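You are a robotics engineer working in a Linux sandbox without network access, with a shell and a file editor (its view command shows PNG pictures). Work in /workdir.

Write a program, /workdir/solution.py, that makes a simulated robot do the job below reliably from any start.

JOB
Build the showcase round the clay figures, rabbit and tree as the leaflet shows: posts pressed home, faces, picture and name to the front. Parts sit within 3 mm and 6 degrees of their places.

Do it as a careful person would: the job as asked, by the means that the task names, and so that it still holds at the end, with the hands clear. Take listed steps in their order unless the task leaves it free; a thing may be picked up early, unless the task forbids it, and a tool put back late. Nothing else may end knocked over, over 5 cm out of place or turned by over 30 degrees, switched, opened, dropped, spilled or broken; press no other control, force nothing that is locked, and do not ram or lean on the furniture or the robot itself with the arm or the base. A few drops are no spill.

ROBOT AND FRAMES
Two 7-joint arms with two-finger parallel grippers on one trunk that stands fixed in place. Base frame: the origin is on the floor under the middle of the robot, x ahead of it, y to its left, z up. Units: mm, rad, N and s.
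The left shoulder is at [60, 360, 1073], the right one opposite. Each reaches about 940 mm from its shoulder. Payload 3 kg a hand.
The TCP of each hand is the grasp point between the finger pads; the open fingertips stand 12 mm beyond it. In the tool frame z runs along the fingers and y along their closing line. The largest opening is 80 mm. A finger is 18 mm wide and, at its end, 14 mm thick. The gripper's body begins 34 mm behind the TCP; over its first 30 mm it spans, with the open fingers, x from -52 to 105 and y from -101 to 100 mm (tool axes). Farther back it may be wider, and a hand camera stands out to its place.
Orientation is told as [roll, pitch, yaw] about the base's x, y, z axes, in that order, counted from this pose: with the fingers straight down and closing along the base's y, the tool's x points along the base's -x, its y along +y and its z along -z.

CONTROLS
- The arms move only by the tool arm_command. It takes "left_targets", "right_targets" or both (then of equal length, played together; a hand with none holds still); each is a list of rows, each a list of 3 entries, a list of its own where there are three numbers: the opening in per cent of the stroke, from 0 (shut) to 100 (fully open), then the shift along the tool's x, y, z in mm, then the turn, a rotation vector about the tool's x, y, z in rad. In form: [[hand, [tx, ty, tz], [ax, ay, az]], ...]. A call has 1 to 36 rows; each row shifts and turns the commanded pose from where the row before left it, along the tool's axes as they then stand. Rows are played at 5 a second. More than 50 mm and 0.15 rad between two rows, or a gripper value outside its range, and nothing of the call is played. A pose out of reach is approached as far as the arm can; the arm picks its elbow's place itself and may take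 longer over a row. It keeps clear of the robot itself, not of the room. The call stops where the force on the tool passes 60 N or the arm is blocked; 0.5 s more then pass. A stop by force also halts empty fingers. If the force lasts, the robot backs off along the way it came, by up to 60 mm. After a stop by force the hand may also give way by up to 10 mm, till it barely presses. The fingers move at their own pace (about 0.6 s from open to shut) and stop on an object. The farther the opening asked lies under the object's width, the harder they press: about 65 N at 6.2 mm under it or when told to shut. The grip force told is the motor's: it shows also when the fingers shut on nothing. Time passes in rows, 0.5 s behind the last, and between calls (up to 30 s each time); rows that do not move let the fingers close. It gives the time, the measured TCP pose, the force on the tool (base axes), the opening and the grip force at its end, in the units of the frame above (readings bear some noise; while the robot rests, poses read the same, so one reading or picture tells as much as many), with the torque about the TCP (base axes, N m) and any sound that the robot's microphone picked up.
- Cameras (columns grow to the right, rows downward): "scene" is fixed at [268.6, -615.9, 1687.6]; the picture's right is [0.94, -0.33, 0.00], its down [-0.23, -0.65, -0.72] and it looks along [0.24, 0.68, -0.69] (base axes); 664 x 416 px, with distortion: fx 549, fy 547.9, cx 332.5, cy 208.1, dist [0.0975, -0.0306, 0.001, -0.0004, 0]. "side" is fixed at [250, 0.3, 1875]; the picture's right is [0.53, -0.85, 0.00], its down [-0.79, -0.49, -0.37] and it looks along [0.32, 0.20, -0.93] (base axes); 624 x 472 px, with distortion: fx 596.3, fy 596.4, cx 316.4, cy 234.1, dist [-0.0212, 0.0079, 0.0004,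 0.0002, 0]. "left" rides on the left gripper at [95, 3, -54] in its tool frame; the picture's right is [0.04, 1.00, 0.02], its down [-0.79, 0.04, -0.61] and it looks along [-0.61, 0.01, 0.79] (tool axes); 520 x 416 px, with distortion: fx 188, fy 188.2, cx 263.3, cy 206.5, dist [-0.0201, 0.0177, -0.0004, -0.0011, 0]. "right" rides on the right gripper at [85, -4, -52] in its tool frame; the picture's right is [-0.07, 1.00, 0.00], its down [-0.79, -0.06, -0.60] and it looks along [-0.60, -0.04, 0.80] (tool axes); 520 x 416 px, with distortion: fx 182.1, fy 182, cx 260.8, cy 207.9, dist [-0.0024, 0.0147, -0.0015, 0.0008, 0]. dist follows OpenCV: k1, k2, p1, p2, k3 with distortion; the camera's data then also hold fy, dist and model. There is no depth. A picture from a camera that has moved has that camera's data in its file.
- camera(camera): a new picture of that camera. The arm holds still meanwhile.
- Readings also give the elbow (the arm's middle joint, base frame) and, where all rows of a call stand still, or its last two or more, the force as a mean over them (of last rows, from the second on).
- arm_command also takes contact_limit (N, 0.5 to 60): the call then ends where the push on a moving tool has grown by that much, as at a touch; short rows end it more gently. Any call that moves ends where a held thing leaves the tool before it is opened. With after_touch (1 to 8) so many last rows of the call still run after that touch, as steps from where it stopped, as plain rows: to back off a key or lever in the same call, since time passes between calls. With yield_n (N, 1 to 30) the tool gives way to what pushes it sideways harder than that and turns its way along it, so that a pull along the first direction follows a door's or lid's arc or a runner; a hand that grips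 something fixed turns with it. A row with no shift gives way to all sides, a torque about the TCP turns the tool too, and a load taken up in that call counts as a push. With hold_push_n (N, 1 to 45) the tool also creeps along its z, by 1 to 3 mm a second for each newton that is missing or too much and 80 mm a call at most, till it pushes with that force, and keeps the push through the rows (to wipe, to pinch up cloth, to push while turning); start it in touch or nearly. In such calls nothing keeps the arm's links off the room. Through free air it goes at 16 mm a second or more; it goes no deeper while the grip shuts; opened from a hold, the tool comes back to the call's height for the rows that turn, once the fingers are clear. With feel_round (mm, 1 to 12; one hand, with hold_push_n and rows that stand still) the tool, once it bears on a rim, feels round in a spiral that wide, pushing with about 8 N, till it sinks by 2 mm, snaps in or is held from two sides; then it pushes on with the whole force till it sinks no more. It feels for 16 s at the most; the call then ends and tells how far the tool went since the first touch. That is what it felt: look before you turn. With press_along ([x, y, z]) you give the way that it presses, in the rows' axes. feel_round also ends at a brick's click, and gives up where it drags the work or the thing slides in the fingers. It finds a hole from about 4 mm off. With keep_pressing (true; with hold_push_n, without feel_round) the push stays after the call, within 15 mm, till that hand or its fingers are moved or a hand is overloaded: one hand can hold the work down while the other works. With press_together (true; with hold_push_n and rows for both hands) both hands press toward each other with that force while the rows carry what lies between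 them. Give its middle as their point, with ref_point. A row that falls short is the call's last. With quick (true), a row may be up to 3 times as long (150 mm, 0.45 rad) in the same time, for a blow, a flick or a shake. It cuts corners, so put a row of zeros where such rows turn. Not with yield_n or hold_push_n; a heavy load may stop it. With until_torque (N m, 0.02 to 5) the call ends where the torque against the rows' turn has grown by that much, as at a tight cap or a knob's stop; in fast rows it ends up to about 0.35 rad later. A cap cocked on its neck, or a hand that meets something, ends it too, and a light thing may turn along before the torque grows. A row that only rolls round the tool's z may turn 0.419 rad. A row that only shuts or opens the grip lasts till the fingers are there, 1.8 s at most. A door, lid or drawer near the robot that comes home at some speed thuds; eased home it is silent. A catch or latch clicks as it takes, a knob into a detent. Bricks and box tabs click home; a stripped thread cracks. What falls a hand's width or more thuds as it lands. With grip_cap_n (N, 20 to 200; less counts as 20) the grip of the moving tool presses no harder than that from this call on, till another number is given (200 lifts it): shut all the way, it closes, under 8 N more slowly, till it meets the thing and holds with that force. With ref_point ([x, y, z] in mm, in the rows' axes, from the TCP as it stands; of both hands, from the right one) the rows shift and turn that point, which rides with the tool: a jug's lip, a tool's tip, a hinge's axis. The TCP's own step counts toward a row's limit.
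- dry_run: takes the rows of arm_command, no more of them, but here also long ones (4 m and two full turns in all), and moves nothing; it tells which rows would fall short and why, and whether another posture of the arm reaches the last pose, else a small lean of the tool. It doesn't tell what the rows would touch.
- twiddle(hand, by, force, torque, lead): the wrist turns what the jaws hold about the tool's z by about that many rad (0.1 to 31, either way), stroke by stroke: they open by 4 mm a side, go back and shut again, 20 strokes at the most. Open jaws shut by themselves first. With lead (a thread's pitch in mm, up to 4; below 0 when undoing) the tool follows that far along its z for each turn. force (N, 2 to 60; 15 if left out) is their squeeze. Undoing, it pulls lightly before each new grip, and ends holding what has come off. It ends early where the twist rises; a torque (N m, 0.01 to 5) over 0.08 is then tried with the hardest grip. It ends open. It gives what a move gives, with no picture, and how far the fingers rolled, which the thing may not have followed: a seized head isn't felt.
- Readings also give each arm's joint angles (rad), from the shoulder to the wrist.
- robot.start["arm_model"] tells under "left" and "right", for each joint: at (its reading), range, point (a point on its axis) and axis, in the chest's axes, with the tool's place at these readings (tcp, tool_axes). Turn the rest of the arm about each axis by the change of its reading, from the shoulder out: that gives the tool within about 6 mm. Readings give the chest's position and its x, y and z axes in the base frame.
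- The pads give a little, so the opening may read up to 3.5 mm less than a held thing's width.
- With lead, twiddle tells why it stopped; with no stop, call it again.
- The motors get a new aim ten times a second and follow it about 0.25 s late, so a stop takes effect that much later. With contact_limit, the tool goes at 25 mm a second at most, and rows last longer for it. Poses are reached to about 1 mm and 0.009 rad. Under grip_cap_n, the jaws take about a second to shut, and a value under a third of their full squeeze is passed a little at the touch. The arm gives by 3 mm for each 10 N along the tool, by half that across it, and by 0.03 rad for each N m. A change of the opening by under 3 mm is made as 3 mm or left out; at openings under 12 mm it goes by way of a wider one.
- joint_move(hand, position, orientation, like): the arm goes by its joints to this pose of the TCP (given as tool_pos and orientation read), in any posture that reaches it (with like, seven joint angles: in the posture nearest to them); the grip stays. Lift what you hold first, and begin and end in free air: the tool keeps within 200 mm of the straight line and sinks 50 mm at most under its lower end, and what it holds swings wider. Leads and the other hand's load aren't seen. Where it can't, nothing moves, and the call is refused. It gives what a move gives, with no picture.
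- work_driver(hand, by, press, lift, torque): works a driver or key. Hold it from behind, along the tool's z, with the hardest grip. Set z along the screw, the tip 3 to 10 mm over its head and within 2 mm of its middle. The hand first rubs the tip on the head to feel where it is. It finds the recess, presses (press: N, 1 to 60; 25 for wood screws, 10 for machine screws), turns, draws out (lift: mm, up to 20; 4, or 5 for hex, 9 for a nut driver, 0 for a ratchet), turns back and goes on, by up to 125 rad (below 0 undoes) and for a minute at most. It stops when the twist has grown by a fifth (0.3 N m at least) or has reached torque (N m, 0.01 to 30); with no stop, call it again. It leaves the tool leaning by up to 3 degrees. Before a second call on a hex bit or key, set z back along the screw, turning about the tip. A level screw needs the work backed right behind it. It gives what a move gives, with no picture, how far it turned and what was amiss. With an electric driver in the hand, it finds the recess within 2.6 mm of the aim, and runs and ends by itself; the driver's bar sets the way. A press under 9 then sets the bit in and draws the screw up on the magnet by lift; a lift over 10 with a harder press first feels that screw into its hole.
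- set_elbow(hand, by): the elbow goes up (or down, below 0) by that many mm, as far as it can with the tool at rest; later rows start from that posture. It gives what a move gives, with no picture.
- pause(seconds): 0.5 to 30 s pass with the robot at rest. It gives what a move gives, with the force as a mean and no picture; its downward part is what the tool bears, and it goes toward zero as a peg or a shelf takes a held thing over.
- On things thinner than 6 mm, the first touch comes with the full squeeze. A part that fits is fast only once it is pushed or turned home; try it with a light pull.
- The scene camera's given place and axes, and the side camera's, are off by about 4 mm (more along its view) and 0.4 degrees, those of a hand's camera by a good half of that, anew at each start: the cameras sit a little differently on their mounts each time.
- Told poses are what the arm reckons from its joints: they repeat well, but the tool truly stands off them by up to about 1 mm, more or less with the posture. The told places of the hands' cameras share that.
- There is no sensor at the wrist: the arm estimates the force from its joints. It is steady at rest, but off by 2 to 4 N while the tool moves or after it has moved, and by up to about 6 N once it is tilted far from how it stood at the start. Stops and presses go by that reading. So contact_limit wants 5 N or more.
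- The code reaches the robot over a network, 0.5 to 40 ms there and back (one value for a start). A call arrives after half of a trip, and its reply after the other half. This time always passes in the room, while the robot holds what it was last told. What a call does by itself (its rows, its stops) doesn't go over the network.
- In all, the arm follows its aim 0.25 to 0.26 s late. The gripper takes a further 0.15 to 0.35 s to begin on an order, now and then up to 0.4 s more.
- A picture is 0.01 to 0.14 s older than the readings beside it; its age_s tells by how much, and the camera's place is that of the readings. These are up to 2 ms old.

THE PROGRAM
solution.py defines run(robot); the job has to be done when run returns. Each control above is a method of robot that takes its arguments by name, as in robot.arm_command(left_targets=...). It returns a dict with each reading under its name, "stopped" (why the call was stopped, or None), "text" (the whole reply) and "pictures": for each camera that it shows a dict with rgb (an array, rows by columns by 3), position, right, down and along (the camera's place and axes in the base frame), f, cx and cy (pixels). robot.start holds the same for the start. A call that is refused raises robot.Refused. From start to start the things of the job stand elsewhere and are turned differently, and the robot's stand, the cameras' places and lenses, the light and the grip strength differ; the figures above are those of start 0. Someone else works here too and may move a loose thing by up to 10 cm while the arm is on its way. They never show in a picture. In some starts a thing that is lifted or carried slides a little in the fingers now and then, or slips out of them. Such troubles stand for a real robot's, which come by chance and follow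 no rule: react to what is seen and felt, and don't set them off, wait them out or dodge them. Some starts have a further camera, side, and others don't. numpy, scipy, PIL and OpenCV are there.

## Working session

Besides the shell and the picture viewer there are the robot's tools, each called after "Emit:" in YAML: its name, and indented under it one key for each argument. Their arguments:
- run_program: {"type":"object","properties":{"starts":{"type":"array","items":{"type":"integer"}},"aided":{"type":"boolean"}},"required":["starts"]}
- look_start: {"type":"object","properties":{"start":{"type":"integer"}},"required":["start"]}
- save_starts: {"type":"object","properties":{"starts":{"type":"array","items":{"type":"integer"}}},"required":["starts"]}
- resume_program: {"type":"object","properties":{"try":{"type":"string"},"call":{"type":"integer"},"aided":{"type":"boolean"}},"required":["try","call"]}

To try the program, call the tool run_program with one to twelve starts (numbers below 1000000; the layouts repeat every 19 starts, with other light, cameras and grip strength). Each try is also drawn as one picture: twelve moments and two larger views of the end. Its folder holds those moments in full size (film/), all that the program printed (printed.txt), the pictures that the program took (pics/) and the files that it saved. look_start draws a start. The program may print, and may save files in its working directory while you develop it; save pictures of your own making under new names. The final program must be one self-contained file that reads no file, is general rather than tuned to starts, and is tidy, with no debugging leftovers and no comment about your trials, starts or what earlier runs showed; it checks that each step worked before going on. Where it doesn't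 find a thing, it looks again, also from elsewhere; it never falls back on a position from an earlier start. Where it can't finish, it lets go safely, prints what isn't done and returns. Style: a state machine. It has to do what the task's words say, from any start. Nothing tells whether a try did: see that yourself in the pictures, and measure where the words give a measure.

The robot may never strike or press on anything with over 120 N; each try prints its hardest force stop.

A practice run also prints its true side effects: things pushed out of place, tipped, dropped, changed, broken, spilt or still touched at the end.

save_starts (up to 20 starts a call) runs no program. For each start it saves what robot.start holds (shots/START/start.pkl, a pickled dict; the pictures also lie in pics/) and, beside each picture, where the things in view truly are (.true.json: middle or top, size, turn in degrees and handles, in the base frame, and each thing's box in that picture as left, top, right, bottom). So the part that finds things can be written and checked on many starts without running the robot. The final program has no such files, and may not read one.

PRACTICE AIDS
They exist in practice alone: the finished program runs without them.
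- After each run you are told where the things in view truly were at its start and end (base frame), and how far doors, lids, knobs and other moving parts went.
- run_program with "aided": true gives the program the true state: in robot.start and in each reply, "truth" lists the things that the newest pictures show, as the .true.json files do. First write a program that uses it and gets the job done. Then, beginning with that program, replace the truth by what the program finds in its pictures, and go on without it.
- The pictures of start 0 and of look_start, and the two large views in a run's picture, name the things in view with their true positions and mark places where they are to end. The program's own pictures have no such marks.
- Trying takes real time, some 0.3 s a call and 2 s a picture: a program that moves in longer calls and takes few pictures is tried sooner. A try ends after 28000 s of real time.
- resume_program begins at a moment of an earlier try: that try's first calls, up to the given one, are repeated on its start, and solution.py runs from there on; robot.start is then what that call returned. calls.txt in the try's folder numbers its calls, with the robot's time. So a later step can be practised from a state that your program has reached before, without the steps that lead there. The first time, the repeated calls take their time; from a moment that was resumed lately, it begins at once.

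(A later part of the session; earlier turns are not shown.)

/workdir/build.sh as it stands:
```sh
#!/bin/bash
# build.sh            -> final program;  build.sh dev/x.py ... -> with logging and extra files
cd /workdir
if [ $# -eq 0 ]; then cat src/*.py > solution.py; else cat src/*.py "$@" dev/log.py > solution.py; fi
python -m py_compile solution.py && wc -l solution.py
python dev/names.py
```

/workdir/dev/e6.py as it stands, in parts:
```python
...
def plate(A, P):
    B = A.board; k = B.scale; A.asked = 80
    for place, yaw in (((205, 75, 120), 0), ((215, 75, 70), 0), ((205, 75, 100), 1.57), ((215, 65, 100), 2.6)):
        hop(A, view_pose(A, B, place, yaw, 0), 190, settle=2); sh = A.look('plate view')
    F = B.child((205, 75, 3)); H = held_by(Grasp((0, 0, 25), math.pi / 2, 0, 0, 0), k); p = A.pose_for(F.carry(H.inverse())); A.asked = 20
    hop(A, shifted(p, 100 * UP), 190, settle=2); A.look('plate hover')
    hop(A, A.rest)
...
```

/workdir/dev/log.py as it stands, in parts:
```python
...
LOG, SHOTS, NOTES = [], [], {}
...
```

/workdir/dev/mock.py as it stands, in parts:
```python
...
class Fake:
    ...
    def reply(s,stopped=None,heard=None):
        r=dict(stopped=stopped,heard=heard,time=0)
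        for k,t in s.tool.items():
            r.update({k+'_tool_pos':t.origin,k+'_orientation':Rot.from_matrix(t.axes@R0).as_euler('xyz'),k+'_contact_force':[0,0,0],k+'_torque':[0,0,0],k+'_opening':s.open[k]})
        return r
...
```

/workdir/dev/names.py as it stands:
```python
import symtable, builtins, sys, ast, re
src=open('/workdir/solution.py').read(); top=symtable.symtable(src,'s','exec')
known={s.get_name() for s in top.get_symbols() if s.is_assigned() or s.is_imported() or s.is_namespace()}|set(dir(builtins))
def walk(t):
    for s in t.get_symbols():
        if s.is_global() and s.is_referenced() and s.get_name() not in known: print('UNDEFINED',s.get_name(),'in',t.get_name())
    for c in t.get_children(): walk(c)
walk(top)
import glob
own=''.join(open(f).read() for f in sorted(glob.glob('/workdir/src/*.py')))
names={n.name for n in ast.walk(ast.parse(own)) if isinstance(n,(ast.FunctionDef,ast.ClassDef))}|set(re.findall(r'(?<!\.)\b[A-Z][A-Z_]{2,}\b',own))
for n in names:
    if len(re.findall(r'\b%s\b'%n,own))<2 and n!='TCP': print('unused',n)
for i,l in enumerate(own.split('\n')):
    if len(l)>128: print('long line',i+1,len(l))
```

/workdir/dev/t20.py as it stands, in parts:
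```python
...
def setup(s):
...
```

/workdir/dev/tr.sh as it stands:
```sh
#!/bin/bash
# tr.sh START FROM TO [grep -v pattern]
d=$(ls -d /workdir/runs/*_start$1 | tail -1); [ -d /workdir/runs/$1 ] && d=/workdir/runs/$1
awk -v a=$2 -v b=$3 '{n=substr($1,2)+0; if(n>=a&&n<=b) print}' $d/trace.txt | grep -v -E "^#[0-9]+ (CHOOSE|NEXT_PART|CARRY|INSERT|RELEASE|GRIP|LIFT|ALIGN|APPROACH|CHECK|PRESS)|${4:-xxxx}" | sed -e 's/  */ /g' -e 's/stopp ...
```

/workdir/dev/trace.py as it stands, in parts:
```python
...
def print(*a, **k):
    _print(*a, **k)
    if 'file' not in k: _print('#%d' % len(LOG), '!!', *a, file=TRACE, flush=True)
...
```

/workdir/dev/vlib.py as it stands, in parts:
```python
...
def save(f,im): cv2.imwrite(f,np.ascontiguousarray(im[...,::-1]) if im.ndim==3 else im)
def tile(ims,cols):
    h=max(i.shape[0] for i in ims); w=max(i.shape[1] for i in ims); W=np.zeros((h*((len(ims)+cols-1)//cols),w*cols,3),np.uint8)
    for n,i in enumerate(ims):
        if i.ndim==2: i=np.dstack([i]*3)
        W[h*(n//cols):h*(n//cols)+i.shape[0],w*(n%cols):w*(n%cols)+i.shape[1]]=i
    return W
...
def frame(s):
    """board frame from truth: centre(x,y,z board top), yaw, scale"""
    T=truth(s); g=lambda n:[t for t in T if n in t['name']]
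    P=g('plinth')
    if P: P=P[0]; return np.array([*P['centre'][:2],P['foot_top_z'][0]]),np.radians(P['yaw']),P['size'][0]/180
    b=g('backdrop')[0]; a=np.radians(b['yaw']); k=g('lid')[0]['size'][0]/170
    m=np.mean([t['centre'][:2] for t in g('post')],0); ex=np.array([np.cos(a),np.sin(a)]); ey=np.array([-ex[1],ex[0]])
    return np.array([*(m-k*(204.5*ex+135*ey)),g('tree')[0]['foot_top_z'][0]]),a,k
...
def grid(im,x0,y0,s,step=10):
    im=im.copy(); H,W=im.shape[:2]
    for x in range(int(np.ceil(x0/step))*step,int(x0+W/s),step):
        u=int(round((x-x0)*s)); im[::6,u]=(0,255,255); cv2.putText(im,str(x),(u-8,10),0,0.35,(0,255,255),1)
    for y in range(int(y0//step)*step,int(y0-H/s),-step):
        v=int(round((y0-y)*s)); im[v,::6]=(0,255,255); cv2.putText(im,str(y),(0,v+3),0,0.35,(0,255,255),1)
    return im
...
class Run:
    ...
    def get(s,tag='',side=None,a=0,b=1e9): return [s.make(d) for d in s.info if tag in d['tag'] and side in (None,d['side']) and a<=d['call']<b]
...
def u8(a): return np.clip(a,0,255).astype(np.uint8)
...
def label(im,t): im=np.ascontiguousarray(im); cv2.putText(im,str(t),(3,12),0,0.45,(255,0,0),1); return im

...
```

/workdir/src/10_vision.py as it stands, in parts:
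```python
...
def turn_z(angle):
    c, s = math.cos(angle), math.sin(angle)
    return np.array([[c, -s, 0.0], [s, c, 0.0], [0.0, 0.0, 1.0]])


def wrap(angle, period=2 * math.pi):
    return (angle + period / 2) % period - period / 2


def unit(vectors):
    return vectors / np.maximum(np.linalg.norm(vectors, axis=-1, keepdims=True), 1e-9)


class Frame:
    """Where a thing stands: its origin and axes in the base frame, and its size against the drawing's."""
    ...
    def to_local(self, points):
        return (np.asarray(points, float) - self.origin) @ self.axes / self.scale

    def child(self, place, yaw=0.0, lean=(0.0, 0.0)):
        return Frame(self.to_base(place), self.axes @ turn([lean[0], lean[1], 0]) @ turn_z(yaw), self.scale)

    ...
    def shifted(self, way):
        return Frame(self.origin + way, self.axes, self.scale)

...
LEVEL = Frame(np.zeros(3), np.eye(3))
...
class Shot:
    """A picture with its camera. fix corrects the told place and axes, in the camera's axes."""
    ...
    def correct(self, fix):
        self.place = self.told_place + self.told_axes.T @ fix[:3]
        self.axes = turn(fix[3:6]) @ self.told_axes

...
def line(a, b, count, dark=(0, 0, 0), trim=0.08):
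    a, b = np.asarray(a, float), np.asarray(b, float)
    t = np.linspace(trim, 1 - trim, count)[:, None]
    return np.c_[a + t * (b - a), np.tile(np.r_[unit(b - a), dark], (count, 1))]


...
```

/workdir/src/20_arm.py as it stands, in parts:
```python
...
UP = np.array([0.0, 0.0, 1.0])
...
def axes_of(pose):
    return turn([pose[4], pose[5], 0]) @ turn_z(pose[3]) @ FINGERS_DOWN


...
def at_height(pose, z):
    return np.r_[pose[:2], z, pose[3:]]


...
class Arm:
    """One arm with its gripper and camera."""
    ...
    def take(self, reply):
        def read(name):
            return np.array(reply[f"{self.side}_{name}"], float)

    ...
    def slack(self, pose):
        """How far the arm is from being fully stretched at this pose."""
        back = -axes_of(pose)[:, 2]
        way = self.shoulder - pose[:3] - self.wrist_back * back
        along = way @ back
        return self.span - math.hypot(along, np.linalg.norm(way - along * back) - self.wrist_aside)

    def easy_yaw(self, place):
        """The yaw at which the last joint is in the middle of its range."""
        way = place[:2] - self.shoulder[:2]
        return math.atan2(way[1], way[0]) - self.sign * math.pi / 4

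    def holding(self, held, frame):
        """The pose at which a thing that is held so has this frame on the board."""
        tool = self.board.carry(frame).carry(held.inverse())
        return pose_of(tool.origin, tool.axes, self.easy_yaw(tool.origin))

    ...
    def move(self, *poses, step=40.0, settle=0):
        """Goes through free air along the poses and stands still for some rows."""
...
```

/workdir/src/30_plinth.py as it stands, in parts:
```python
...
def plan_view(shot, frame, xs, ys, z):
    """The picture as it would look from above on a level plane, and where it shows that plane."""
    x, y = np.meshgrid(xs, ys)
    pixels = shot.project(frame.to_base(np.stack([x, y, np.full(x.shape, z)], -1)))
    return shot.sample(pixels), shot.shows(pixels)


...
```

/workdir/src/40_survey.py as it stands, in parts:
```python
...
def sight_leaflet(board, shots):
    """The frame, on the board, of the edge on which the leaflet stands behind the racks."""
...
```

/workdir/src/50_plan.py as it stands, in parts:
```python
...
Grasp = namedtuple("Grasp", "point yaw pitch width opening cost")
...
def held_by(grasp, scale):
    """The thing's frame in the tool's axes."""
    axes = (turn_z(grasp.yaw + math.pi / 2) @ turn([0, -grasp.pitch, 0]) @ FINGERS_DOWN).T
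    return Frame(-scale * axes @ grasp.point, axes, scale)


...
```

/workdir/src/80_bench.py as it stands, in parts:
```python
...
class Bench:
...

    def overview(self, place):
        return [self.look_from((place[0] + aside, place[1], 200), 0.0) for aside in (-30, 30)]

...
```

```bash
cd /workdir && cat > /tmp/b.py <<'EOF'
exec(open('/workdir/dev/vlib.py').read())
import matplotlib
EOF
python /tmp/b.py 2>&1 | tail -1; cat > /tmp/b.py <<'EOF'
exec(open('/workdir/dev/vlib.py').read())
ims=[]
for s in (307,311,306,322):
    R=Run(s)
    for side in ('left','right'):
        Q=np.array([r[side+'_joint angles'] for n,k,r in R.log if n=='arm_command' and side+'_targets' in k])
        im=np.full((200,600,3),255,np.uint8); cv2.line(im,(0,100),(600,100),(200,200,200))
        for j,col in ((0,(255,0,0)),(1,(0,160,0)),(2,(0,0,255)),(4,(255,150,0)),(5,(0,0,0)),(6,(200,0,200))):
            cv2.polylines(im,[np.c_[np.arange(len(Q))*600/len(Q),100-Q[:,j]*26].astype(np.int32)],False,col)
        ims.append(label(im,f'{s} {side}'))
save('v/a.png',tile(ims,2))
EOF
python /tmp/b.py; grep -l dry_run runs/*/calls.txt | head -3
```

```text
ModuleNotFoundError: No module named 'matplotlib'
```

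View /workdir/v/a.png

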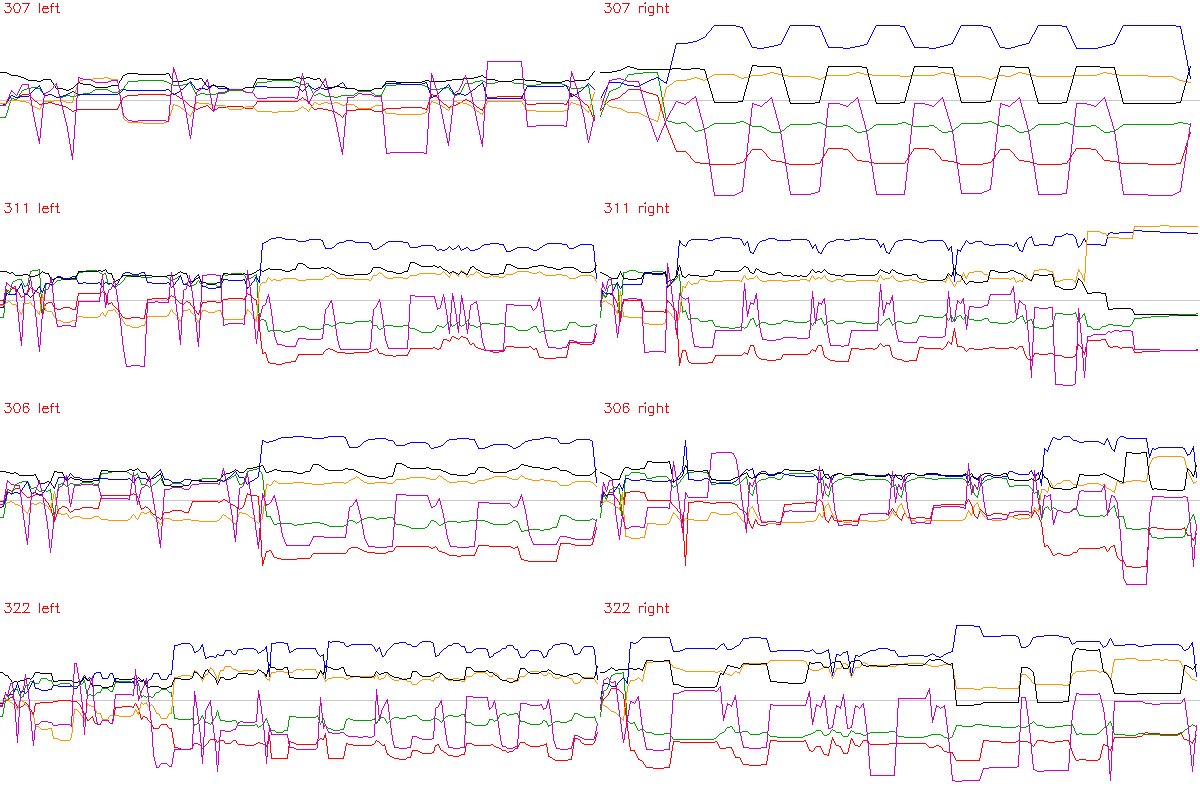

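```bash
cd /workdir && cat > /tmp/b.py <<'EOF'
exec(open('/workdir/dev/vlib.py').read())
import os
ims={(s,i):np.full((300,450,3),255,np.uint8) for s in ('left','right') for i in (0,1,2)}
class Rb: pass
for run in sorted(os.listdir('runs')):
    if run[:3] not in ('015','017'): continue
    R=Run(run); rb=Rb(); rb.start=R.start
    for side in ('left','right'):
        A=Arm(rb,side); L=[r for n,k,r in R.log if n=='arm_command' and side+'_targets' in k and len(k[side+'_targets'])>8]
        for r in L:
            A.take(r); q=r[side+'_joint angles']; F=A.pose[:3]-207*axes_of(A.pose)[:,2]; w=unit(F-A.shoulder); e=np.array(r[side+'_elbow'])-A.shoulder
            left=unit(np.cross(UP,w)); sw=np.arctan2(e@left,e@np.cross(w,left)); d=np.linalg.norm(F-A.shoulder)
            col=(255,0,0) if q[1]<0 else (0,0,255)
            cv2.circle(ims[side,0],(int((d-280)*.8),int(150-sw*100)),1,col,-1)
            tw=wrap(A.pose[3]-A.easy_yaw(A.pose))
            cv2.circle(ims[side,1],(int(225+tw*70),int(150-sw*100)),1,col,-1)
            mid=np.mean(R.start['arm_model'][side]['range'][6])
            cv2.circle(ims[side,2],(int(225+tw*70),int(150-(q[6]-mid)*48)),1,col if np.linalg.norm(A.pose[4:])<.35 else (0,160,0),-1)
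print(R.start['arm_model']['left']['range'])
for k,im in ims.items(): cv2.line(im,(0,150),(450,150),(0,0,0)); label(im,k)
save('v/a.png',tile(list(ims.values()),3))
EOF
python /tmp/b.py
```

```text
[[-2.86234, 2.86234], [-1.72788, 1.72788], [-2.86234, 2.86234], [0.10472, 3.03687], [-2.86234, 2.86234], [-0.57596, 3.12414], [-3.64774, 2.07694]]
```

View /workdir/v/a.png

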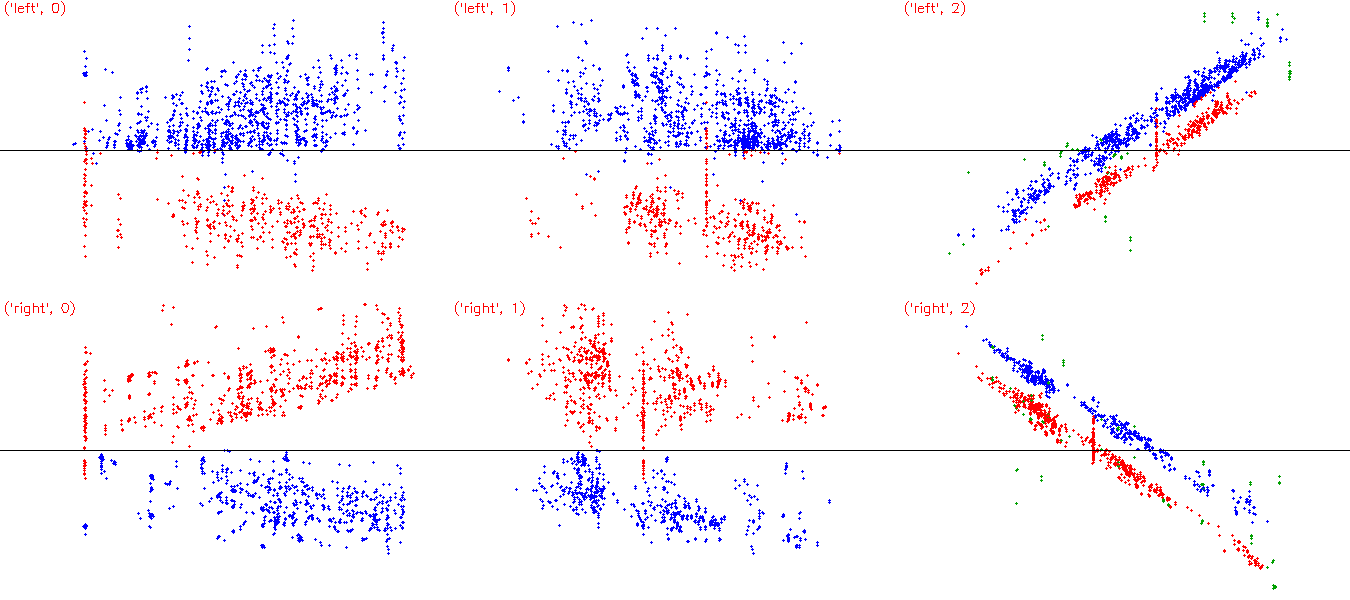

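```bash
cd /workdir; grep -n '!!' runs/017_start312/trace.txt runs/017_start311/trace.txt runs/017_start308/trace.txt | cut -c1-110 | grep -v "fell short"; dev/tr.sh 312 455 530 | head -48
```

```text
runs/017_start312/trace.txt:367:#466 !! Setback: the right arm did not get there (stopped in row 6 (right hand
runs/017_start312/trace.txt:397:#543 !! Setback: the name plate was not found
runs/017_start312/trace.txt:428:#620 !! Setback: the name plate was not found
runs/017_start312/trace.txt:431:#624 !! Not done: name plate
runs/017_start312/trace.txt:432:#624 !! cpu 115 calls 624 shots 208
runs/017_start311/trace.txt:270:#346 !! Setback: the narrow pane slipped out of the fingers
runs/017_start311/trace.txt:433:#561 !! Not done: name plate
runs/017_start311/trace.txt:434:#561 !! cpu 62 calls 561 shots 159
runs/017_start308/trace.txt:93:#169 !! Setback: the pink figure was not found
runs/017_start308/trace.txt:117:#238 !! Setback: the pink figure was not found
runs/017_start308/trace.txt:120:#242 !! Not done: pink figure, purple figure, post, post, post, post, backdrop
runs/017_start308/trace.txt:121:#242 !! cpu 50 calls 242 shots 98
#456 measure name plate 3 s0.72 (205.4 75.3 3.6) y-179.1 t0.2 d1.6 front 0.17 | true (205.2 75.9 2.9) y-180 t0
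#456 plan right (0, 0, np.float64(22.147352716484345)) yaw 180 pitch 0.00 goal (215.0 -45.0 10.0) y0.0 t0.0 room [13.76 18.34] slack [ 51. 159.] twist
#458 measure name plate 1 s0.66 (205.4 74.3 4.2) y179.6 t0.3 d1.1 front 0.07 | true (205.2 75.9 2.9) y-180 t0
#462 opening 56.4 of 57.3 force 65
#465 held name plate s0.61 shift [ 1.43 -0.01 0.63] turn [-0.04 1.72 0.03] (206.0 73.5 44.8) y-179.4 t1.7 | true (206.2 75.7 44.7) y-180 t0
#465 opening 56.4 of 57.3 force 64
#466 play None h105.82 [206.03 73.44 143.16] F [-0.3 1.6 -0.9] g 14.4 thud stop 6 (right hand): the held thing left the tool; the commanded pose is no
#466 !! Setback: the right arm did not get there (stop 6 (right hand): the held thing left the tool; the commanded pose is now the measured one)
#466 RECOVER 
#469 FIND name plate t=946
#473 measure name plate 2 s0.02 (199.2 76.6 3.6) y-176.1 t0.2 d6.1 front 0.37 | true (240.9 53.5 -0.3) y-146 t90
#473 search name plate s0.45 (236.6 55.6 -0.9) y-151.4 t0.0 cpu 5.1 | true (240.9 53.5 -0.3) y-146 t90
#479 measure name plate 3 s0.21 (238.2 58.5 -1.0) y28.7 t0.1 d3.2 front 0.07 | true (240.9 53.5 -0.3) y-146 t90
#483 measure name plate 2 s0.11 (199.9 80.9 3.6) y175.3 t0.2 d7.5 front 0.06 | true (240.9 53.5 -0.3) y-146 t90
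#483 search name plate s0.42 (239.3 50.8 0.3) y-168.8 t0.1 cpu 4.7 | true (240.9 53.5 -0.3) y-146 t90
#489 measure name plate 3 s0.17 (239.1 49.9 -0.4) y-169.0 t0.0 d1.1 front 0.08 | true (240.9 53.5 -0.3) y-146 t90
#493 measure name plate 2 s0.07 (215.4 78.7 3.3) y-177.6 t0.3 d10.1 front 0.18 | true (240.9 53.5 -0.3) y-146 t90
#493 search name plate s0.53 (237.8 55.6 -1.5) y-149.6 t0.1 cpu 4.7 | true (240.9 53.5 -0.3) y-146 t90
#498 measure name plate 2 s0.16 (200.9 81.8 3.0) y177.1 t0.2 d7.6 front 0.00 | true (241.1 53.0 -0.3) y-146 t90
#498 search name plate s0.31 (-196.8 137.6 15.7) y-178.2 t0.1 cpu 5.2 | true (241.1 53.0 -0.3) y-146 t90
#504 measure name plate 3 s0.13 (-195.6 137.4 15.9) y3.6 t0.3 d1.2 front 0.10 | true (241.1 53.0 -0.3) y-146 t90
#504 search name plate s0.29 (-247.6 -90.4 -0.4) y-0.2 t0.0 cpu 5.4 | true (241.1 53.0 -0.3) y-146 t90
#510 measure name plate 3 s0.10 (-253.9 -92.4 -2.1) y-5.2 t0.1 d6.5 front 0.07 | true (241.1 53.0 -0.3) y-146 t90
#510 search name plate s0.28 (-129.8 130.9 0.4) y178.3 t0.0 cpu 5.5 | true (241.1 53.0 -0.3) y-146 t90
#517 measure name plate 3 s0.10 (-124.3 128.2 0.8) y177.6 t0.1 d5.8 front 0.08 | true (241.1 53.0 -0.3) y-146 t90
#521 measure name plate 2 s0.07 (198.5 76.0 2.6) y175.1 t0.2 d6.7 front 0.17 | true (241.1 53.0 -0.3) y-146 t90
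#521 search name plate s0.32 (-205.5 161.0 -13.3) y-177.1 t0.0 cpu 4.9 | true (241.1 53.0 -0.3) y-146 t90
#527 measure name plate 3 s0.15 (-202.8 163.7 -12.5) y0.8 t0.1 d3.8 front 0.19 | true (241.1 53.0 -0.3) y-146 t90
#527 search name plate s0.31 (-157.7 130.4 14.9) y-178.1 t0.0 cpu 5.0 | true (241.1 53.0 -0.3) y-146 t90
```

```bash
cd /workdir && dev/tr.sh 311 333 372 | head -40; grep -h -B12 "left the tool" runs/015_start1/trace.txt | sed -e 's/  */ /g' | cut -c1-130 | head -16; echo; dev/tr.sh 308 100 135 | grep -E "pink" | head -14
```

```text
#338 measure narrow pane 3 s0.36 (-195.6 -0.4 3.2) y-0.1 t5.2 d0.2 blue -0.16 | true (-195.1 4.2 2.3) y-0 t5
#338 plan left (np.float64(0.0), 0, 90) yaw -90 pitch 0.00 goal (75.0 14.7 22.0) y90.4 t0.0 room [16.96 10.45] slack [149. 48.] twist [-0.65 1.29]
#343 opening 2.9 of 3.0 force 50
#344 play 30 h22.01 [-195.67 -0.44 133.71] F [-0.4 -0.9 -1.1] g 0.0 stop 9 (left hand): the held thing left the tool; the commanded pose is now the me
#346 !! Setback: the narrow pane slipped out of the fingers
#346 RECOVER 
#349 FIND narrow pane t=685
#353 measure narrow pane 2 s0.00 (-197.3 0.6 3.2) y-0.1 t4.7 d2.1 blue -0.21 | true (-195.6 -3.0 2.3) y-0 t5
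#353 search narrow pane s0.36 (-195.5 44.4 3.0) y-0.3 t5.4 cpu 0.5 | true (-195.5 49.8 2.3) y-0 t5
#359 measure narrow pane 3 s0.34 (-195.4 44.9 3.2) y-0.1 t5.2 d0.6 blue -0.15 | true (-195.5 49.8 2.3) y-0 t5
#359 plan left (np.float64(0.0), 0, 90) yaw -90 pitch 0.00 goal (75.0 14.7 22.0) y90.4 t0.0 room [16.71 10.45] slack [103. 48.] twist [-0.66 1.29]
#364 opening 2.9 of 3.0 force 50
#367 held narrow pane s0.00 shift [-0. 0. 0.] turn [0. 0. 0.] (-195.3 44.2 42.9) y-0.0 t0.1 | true (-195.5 44.8 42.1) y-0 t0
#367 opening 2.9 of 3.0 force 50
#368 opening 2.9 of 3.0 force 50
#369 held narrow pane s0.00 shift [0. 0. 0.] turn [0. 0. 0.] (74.9 14.3 148.2) y90.6 t0.0 | true (75.0 14.2 147.5) y91 t0
#369 measure plinth 1 s0.55 (0.5 3.9 0.2) y0.4 t0.0 d0.5 | true (-0.1 4.5 -0.6) y-0 t0
#371 play 7.0 h104.81 [ 75.01 14.81 216.23] F [-0.1 0. 1. ] g 2.9 
#598 APPROACH 
#600 measure name plate 1 s0.64 (214.8 -44.9 9.1) y-0.5 t0.4 d1.1 front 0.30 | true (215.4 -44.7 9.6) y-1 t0
#600 GRIP 
#604 opening 60.7 of 61.3 force 28
#604 LIFT 
#607 held name plate s0.57 shift [ 0.59 -0.01 1.47] turn [-0.09 -6.51 0.06] (214.7 -44.0 48.5) y-0.0 t6.5 | true (215.4 -45.7 48.8
#607 opening 60.7 of 61.3 force 28
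#607 CARRY 
#608 opening 60.7 of 61.3 force 28
#608 ALIGN 
#609 held name plate s0.54 shift [ 0.58 -0.02 -0.62] turn [-0.03 0.71 0.03] (215.3 -45.3 43.0) y-0.1 t0.8 | true (216.3 -44.7 42.9
#609 INSERT 
#611 play 7.0 h16.61 [215.34 -42.09 47.9 ] F [ 0.8 -1.1 0. ] g 10.7 stopped in row 5 (right hand): the held thing left the tool; t

#104 FIND pink figure t=200
#108 measure pink figure 2 s1.01 (-80.2 161.3 -11.9) y126.1 t0.0 d1.0 | true (-85.7 148.9 -0.5) y127 t0
#116 measure pink figure 4 s0.25 (-84.6 154.2 -11.8) y149.8 t0.0 d7.8 | true (-85.7 148.9 -0.5) y127 t0
#116 search pink figure s1.00 (-80.6 161.3 -12.0) y127.8 t0.0 cpu 1.1 | true (-85.7 148.9 -0.5) y127 t0
#124 measure pink figure 4 s0.21 (-84.2 155.7 -11.9) y152.6 t0.0 d6.3 | true (-85.7 148.9 -0.5) y127 t0
#128 measure pink figure 2 s0.83 (-85.8 163.8 -11.9) y128.4 t0.0 d5.7 | true (-85.7 148.9 -0.5) y127 t0
#128 search pink figure s0.83 (-85.9 163.6 -12.0) y141.0 t0.0 cpu 0.7 | true (-85.7 148.9 -0.5) y127 t0
#132 measure pink figure 2 s-0.22 (-75.0 160.9 -11.9) y102.4 t0.0 d10.4 | true (-85.7 148.9 -0.5) y127 t0
```

```bash
cd /workdir
cat > dev/e7.py <<'EOF'


def run(robot):
    rng = np.random.default_rng(1)
    arms = [Arm(robot, s) for s in ("right", "left")]
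    for arm in arms:
        arm.rest = np.array([500.0, arm.sign * 560.0, arm.shoulder[2] - 20, 0, 0, 0])
        arm.move(at_height(arm.aim, arm.rest[2]), arm.rest)
        print(arm.reply[arm.side + "_joint angles"])
    arm = arms[0]; D = NOTES['dry'] = []
    def rows_to(poses):
        rows, last = [], arm.aim
        for pose in poses:
            axes = axes_of(last)
            rows.append([100, (axes.T @ (pose[:3] - last[:3])).tolist(), cv2.Rodrigues(axes.T @ axes_of(pose))[0].ravel().tolist()])
            last = pose
        return rows
    t0 = time.time()
    while len(D) < 500 and time.time() - t0 < 900:
        p = np.array([rng.uniform(430, 850), rng.uniform(-380, 300), rng.uniform(770, 870)])
        yaw = arm.easy_yaw(p) + rng.uniform(-2.9, 2.9); pitch = rng.uniform(-1.3, 1.3)
        pose = np.r_[p, yaw, pitch * math.sin(yaw), -pitch * math.cos(yaw)]
        if arm.slack(pose) < 0 or arm.slack(shifted(pose, 140 * UP)) < 0: continue
        way = list(np.linspace(arm.aim, shifted(pose, 140 * UP), 5)[1:]) + [pose]
        try: r = robot.dry_run(right_targets=rows_to(way))
        except robot.Refused as e: print(e); break
        D.append((pose, {k: v for k, v in r.items() if k != 'pictures'}))
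    print(len(D), time.time() - t0)
    for like in ([-2.0, -0.5, 2.0, 2.2, 0.3, 0.9, -0.4], [-0.4, 0.2, 0, 2.2, 0, 0.8, -0.4]):
        try:
            r = robot.joint_move(hand="right", position=arm.rest[:3].tolist(), orientation=[0, 0, 0], like=like); print(r["time"], r["right_joint angles"], r["right_tool_pos"], r["stopped"])
        except robot.Refused as e: print(e)
EOF
./build.sh dev/e7.py
```

```text
1710 solution.py
```

Emit:
run_program:
  starts: [0]
  aided: true

```text
start 0: the program ran to its end; ended at 23 s after 504 calls; force stops 0; side effects: none; picture: runs/018_start0/film.png
truly, at the start (base frame, mm): pink clay figure middle [745.0, 222.0, 792.0], turned 80.0 degrees; purple clay figure middle [510.0, 313.0, 792.0], turned -126.0 degrees; green clay tree middle [503.0, 264.0, 795.0], turned 67.0 degrees; white clay rabbit middle [473.0, 389.0, 777.0], turned 163.0 degrees; painted blue backdrop middle [649.0, 359.0, 805.0], turned -77.0 degrees; wide clear pane middle [693.0, 370.0, 805.0], turned -77.0 degrees; narrow clear pane middle [604.0, 349.0, 805.0], turned -77.0 degrees; narrow clear pane middle [560.0, 338.0, 805.0], turned -77.0 degrees; showcase lid middle [606.0, -63.0, 775.0], turned -159.0 degrees; gold name plate middle [725.0, -38.0, 768.0], turned 103.0 degrees; grooved corner post middle [768.0, 45.0, 816.0], turned 6.0 degrees; grooved corner post middle [778.0, -1.0, 816.0], turned -82.0 degrees; grooved corner post middle [789.0, -46.0, 816.0], turned 103.0 degrees; grooved corner post middle [800.0, -91.0, 816.0], turned 103.0 degrees; apple doll arm middle [621.0, 588.0, 760.0], turned -77.0 degrees; oblong showcase plinth middle [603.0, 146.0, 763.0], turned -77.0 degrees
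truly, at the end (base frame, mm): pink clay figure middle [745.0, 222.0, 792.0], turned 80.0 degrees; purple clay figure middle [510.0, 313.0, 792.0], turned -126.0 degrees; green clay tree middle [503.0, 264.0, 795.0], turned 67.0 degrees; white clay rabbit middle [473.0, 389.0, 777.0], turned 163.0 degrees; painted blue backdrop middle [649.0, 359.0, 805.0], turned -77.0 degrees; wide clear pane middle [693.0, 370.0, 805.0], turned -77.0 degrees; narrow clear pane middle [604.0, 349.0, 805.0], turned -77.0 degrees; narrow clear pane middle [560.0, 338.0, 805.0], turned -77.0 degrees; showcase lid middle [606.0, -63.0, 775.0], turned -159.0 degrees; gold name plate middle [725.0, -38.0, 768.0], turned 103.0 degrees; grooved corner post middle [768.0, 45.0, 816.0], turned 6.0 degrees; grooved corner post middle [778.0, -1.0, 816.0], turned -82.0 degrees; grooved corner post middle [789.0, -46.0, 816.0], turned 103.0 degrees; grooved corner post middle [800.0, -91.0, 816.0], turned 103.0 degrees; apple doll arm middle [621.0, 588.0, 760.0], turned -77.0 degrees; pink doll bodice middle [616.0, 662.0, 764.0], turned -77.0 degrees
[-0.407, -0.169, -0.019, 2.313, -0.005, 1.0, -0.422]
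[-0.253, -0.173, -0.171, 2.313, -0.033, 1.002, -0.401]
500 42.57930636405945
20.0 [-1.593, -0.391, 1.096, 2.297, 0.398, 1.065, -0.735] [500.1, -559.9, 1053.7] None
22.7 [-0.398, -0.171, -0.028, 2.314, -0.005, 0.997, -0.422] [499.8, -560.4, 1053.1] None
cpu 1 calls 504 shots 0
```

```bash
cd /workdir && cat > /tmp/b.py <<'EOF'
exec(open('/workdir/dev/vlib.py').read())
import re,collections
R=Run('018_start0'); D=R.notes['dry']
print(collections.Counter(tuple(k for k in r if k!='truth') for p,r in D))
C=collections.defaultdict(list)
for p,r in D: C[re.sub(r'[-\d.]+','#',re.sub(r'\(row.*','',r['text']))[:70]].append(r)
for k,v in sorted(C.items(),key=lambda kv:-len(kv[1]))[:6]: print(len(v),{a:b for a,b in v[0].items() if a!='truth'})
EOF
python /tmp/b.py | cut -c1-900
```

```text
Counter({('stopped', 'text', 'every row is in reach'): 494, ('stopped', 'text', 'right hand would fall short'): 6})
494 {'stopped': None, 'text': 'every row is in reach', 'every row is in reach': ''}
5 {'stopped': None, 'text': 'right hand would fall short: row 5 (row 5: joint 5, 7 at its end (1 is at the shoulder); short by 107.0 mm and 0.017 rad; another posture of the arm reaches the last pose)', 'right hand would fall short': 'row 5 (row 5: joint 5, 7 at its end (1 is at the shoulder); short by 107.0 mm and 0.017 rad; another posture of the arm reaches the last pose)'}
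1 {'stopped': None, 'text': 'right hand would fall short: row 4, 5 (row 4: joint 5 at its end (1 is at the shoulder); short by 12.0 mm and 0.087 rad; no clear posture reaches the last pose from here; it does with the tool turned by [0.07, 0.035, 0.244] rad about the base axes)', 'right hand would fall short': 'row 4, 5 (row 4: joint 5 at its end (1 is at the shoulder); short by 12.0 mm and 0.087 rad; no clear posture reaches the last pose from here; it does with the tool turned by [0.07, 0.035, 0.244] rad about the base axes)'}
```

```bash
cd /workdir; cat > /tmp/b.py <<'EOF'
__name__='x'
exec(open('/workdir/dev/t20.py').read())
import os
for s in sorted((int(x) for x in os.listdir('shots') if x.isdigit()),key=lambda s:(s%19,s)):
    if s%19 not in (6,11,12): continue
    S=setup(s)
    if not S: continue
    b,steps,F,B=S; o='%d(%d) k%.2f %s y%.0f'%(s,s%19,B.scale,B.origin.round(),np.degrees(B.yaw))
    for p,f in F.items():
        if isinstance(p,Figure): o+=' %s(%.0f %.0f %.0f)'%(p.name[:3],*f.origin[:2],np.degrees(f.yaw))
    a=b.arms['left']; o+=' sh %s'%B.to_local(a.shoulder).round()
    for y in (90,135):
        o+=' | '+' '.join('%.0f'%a.slack(a.holding(held_by(Grasp((0,0,90),-np.pi/2,0,3,17,0),B.scale),LEVEL.child((-195,y,3),0,(l,0)))) for l in (0,.07,.2,.3))
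    print(o)
EOF
python /tmp/b.py; python - <<'EOF'
import cv2,numpy as np
a=[cv2.imread(f'/workdir/shots/{s}/pics/000_scene.png')[0:330,150:664] for s in (6,11)]
cv2.imwrite('/workdir/v/a.png',np.hstack(a))
EOF
```

```text
6(6) k1.02 [678. -23. 754.] y-91 rab(-91 153 127) tre(-125 -59 -100) pin(-246 -74 -110) pur(-179 -48 102) sh [-366. -614.  314.] | 70 90 125 150 | 26 46 81 105
215(6) k1.02 [677. -24. 754.] y-91 rab(-92 154 127) tre(-126 -58 -100) pin(-246 -73 -110) pur(-180 -47 102) sh [-366. -612.  313.] | 71 91 126 151 | 27 47 82 106
5003(6) k1.02 [678. -23. 754.] y-91 rab(-91 153 127) tre(-125 -59 -100) pin(-246 -74 -110) pur(-179 -48 102) sh [-366. -614.  314.] | 70 90 125 149 | 26 46 81 105
200019(6) k1.02 [678. -23. 754.] y-91 rab(-91 153 127) tre(-125 -59 -100) pin(-246 -74 -110) pur(-179 -48 102) sh [-366. -614.  314.] | 70 90 125 150 | 26 46 81 105
11(11) k0.96 [710. -63. 748.] y-102 rab(-194 -52 -10) tre(-134 -67 -86) pin(-90 108 -161) pur(-241 -42 175) sh [-292. -758.  340.] | -8 11 46 71 | -51 -31 4 28
201(11) k0.96 [710. -63. 748.] y-102 rab(-194 -52 -10) tre(-134 -67 -86) pin(-90 108 -161) pur(-241 -42 175) sh [-292. -758.  340.] | -8 11 46 71 | -51 -31 4 28
220(11) k0.96 [710. -63. 748.] y-102 rab(-194 -52 -10) tre(-134 -67 -86) pin(-90 108 -161) pur(-241 -42 175) sh [-291. -757.  340.] | -8 12 46 71 | -51 -31 4 28
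200005(11) k0.96 [710. -63. 748.] y-102 rab(-194 -52 -10) tre(-134 -67 -86) pin(-90 108 -161) pur(-241 -42 175) sh [-292. -757.  340.] | -8 12 46 71 | -51 -31 4 28
12(12) k0.95 [ 700. -142.  756.] y-100 rab(-239 -72 -9) tre(-129 -49 -105) pin(-73 116 95) pur(-194 -44 -88) sh [-402. -753.  333.] | -20 -1 33 58 | -62 -42 -8 16
31(12) k0.95 [ 701. -142.  756.] y-100 rab(-239 -73 -9) tre(-129 -49 -105) pin(-73 115 95) pur(-194 -45 -88) sh [-403. -756.  334.] | -21 -1 33 57 | -62 -43 -8 16
50(12) k0.95 [ 701. -142.  756.] y-100 rab(-239 -73 -9) tre(-129 -49 -105) pin(-73 115 95) pur(-194 -45 -88) sh [-403. -756.  334.] | -21 -1 33 57 | -62 -43 -9 16
202(12) k0.95 [ 701. -142.  756.] y-100 rab(-239 -73 -9) tre(-129 -49 -105) pin(-73 115 95) pur(-194 -45 -88) sh [-403. -756.  334.] | -21 -1 33 57 | -62 -43 -9 16
1000(12) k0.95 [ 701. -142.  756.] y-100 rab(-239 -73 -9) tre(-129 -49 -105) pin(-73 115 95) pur(-194 -45 -88) sh [-403. -756.  333.] | -21 -1 33 57 | -62 -43 -9 16
200006(12) k0.95 [ 701. -142.  756.] y-100 rab(-239 -73 -9) tre(-129 -49 -105) pin(-73 115 95) pur(-194 -45 -88) sh [-403. -756.  334.] | -21 -2 33 57 | -62 -43 -9 16
```

View /workdir/v/a.png

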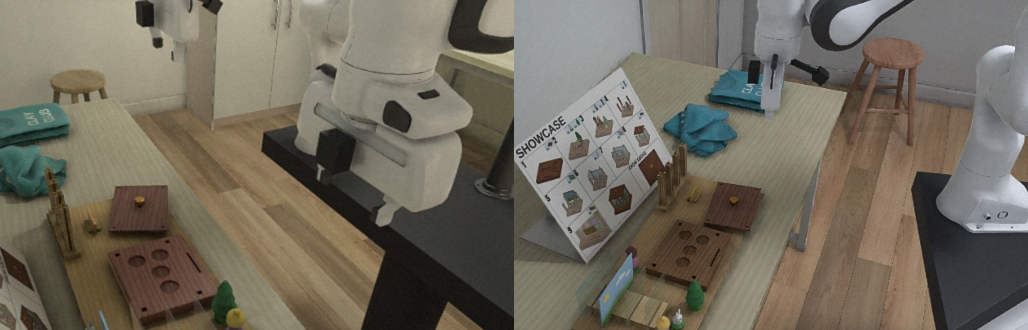

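```bash
cd /workdir && ls -d runs/*start6 runs/*start11 runs/*start12 runs/*start15; cat > /tmp/b.py <<'EOF'
exec(open('/workdir/dev/vlib.py').read())
ims=[]
for s in (6,11,12,15):
  try:
    R=Run(s)
    for side in ('right','left'):
        S=R.get('',side,0,28)[:4]; d=[d for d in R.info if d['side']==side and d['board']]
        if not d: continue
        d=d[0]; B=Frame(*d['board'])
        for x in S: x.correct(d['fix'])
        f=sight_leaflet(B,S); print(R.name,side,f.origin,np.degrees(f.yaw).round(1))
    if s==6:
        for x in S[2:3]+R.get('overview','left')[:1]:
            v,_=plan_view(x,B,np.arange(-330,200,1.),np.arange(330,30,-1.),-12); ims.append(grid(u8(v),-330,330,1,50))
  except Exception as e: print(s,repr(e))
save('v/a.png',tile(ims,2))
EOF
python /tmp/b.py
```

```text
runs/005_start12
runs/005_start15
runs/010_start15
runs/011_start15
runs/012_start15
runs/013_start15
runs/014_start12
runs/014_start15
6 IndexError('list index out of range')
11 IndexError('list index out of range')
014_start12 right [  0. 202. -12.] -4.6
014_start12 left [  0.  203.5 -12. ] -5.2
014_start15 right [  0.  206.5 -12. ] 0.0
014_start15 left [  0.  206.5 -12. ] 0.0ls: cannot access 'runs/*start6': No such file or directory
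ls: cannot access 'runs/*start11': No such file or directory
Traceback (most recent call last):
  File "/tmp/b.py", line 16, in <module>
    save('v/a.png',tile(ims,2))
                   ~~~~^^^^^^^
  File "<string>", line 13, in tile
ValueError: max() iterable argument is empty
```

View /workdir/v/a.png

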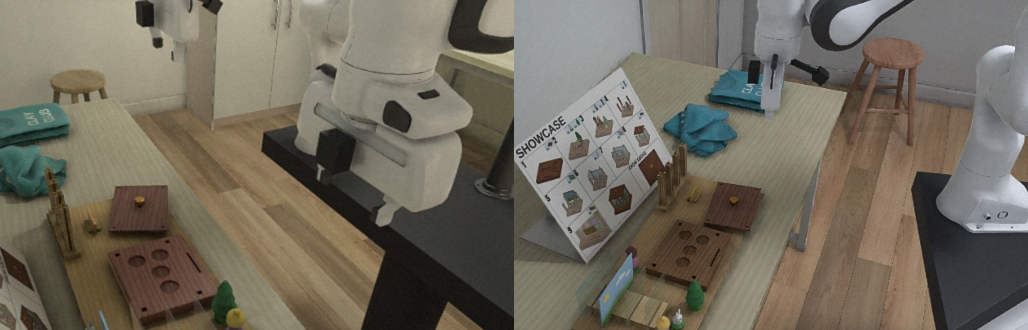

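```bash
cd /workdir && cat > /tmp/b.py <<'EOF'
exec(open('/workdir/dev/vlib.py').read())
ims=[]
for s in (6,215,5003,200019,11,201,220,200005):
    st=pickle.load(open(f'shots/{s}/start.pkl','rb')); c,a,k=frame(s); B=Frame(c,turn_z(a),k)
    S=[Shot(p) for p in st['pictures'].values()]; f=sight_leaflet(B,S); print(s,list(st['pictures']),f.origin,np.degrees(f.yaw).round(1))
    if 'side' in st['pictures'] and len(ims)==(s%19==11):
        v,_=plan_view(Shot(st['pictures']['side']),B,np.arange(-330,300,1.),np.arange(400,-220,-1.),-12); ims.append(grid(u8(v),-330,400,1,50))
save('v/a.png',tile(ims,2))
EOF
python /tmp/b.py
```

```text
6 ['scene', 'right', 'left', 'side'] [  0.  206.5 -12. ] 2.3
215 ['scene', 'right', 'left', 'side'] [  0.  212.5 -12. ] 4.0
5003 ['scene', 'right', 'left', 'side'] [  0.  209.5 -12. ] 4.0
200019 ['scene', 'right', 'left', 'side'] [  0.  206.5 -12. ] 4.0
11 ['scene', 'right', 'left', 'side'] [  0. 214. -12.] -4.6
201 ['scene', 'right', 'left', 'side'] [  0.  215.5 -12. ] -4.0
220 ['scene', 'right', 'left', 'side'] [  0. 211. -12.] -3.4
200005 ['scene', 'right', 'left', 'side'] [  0. 217. -12.] -2.9
```

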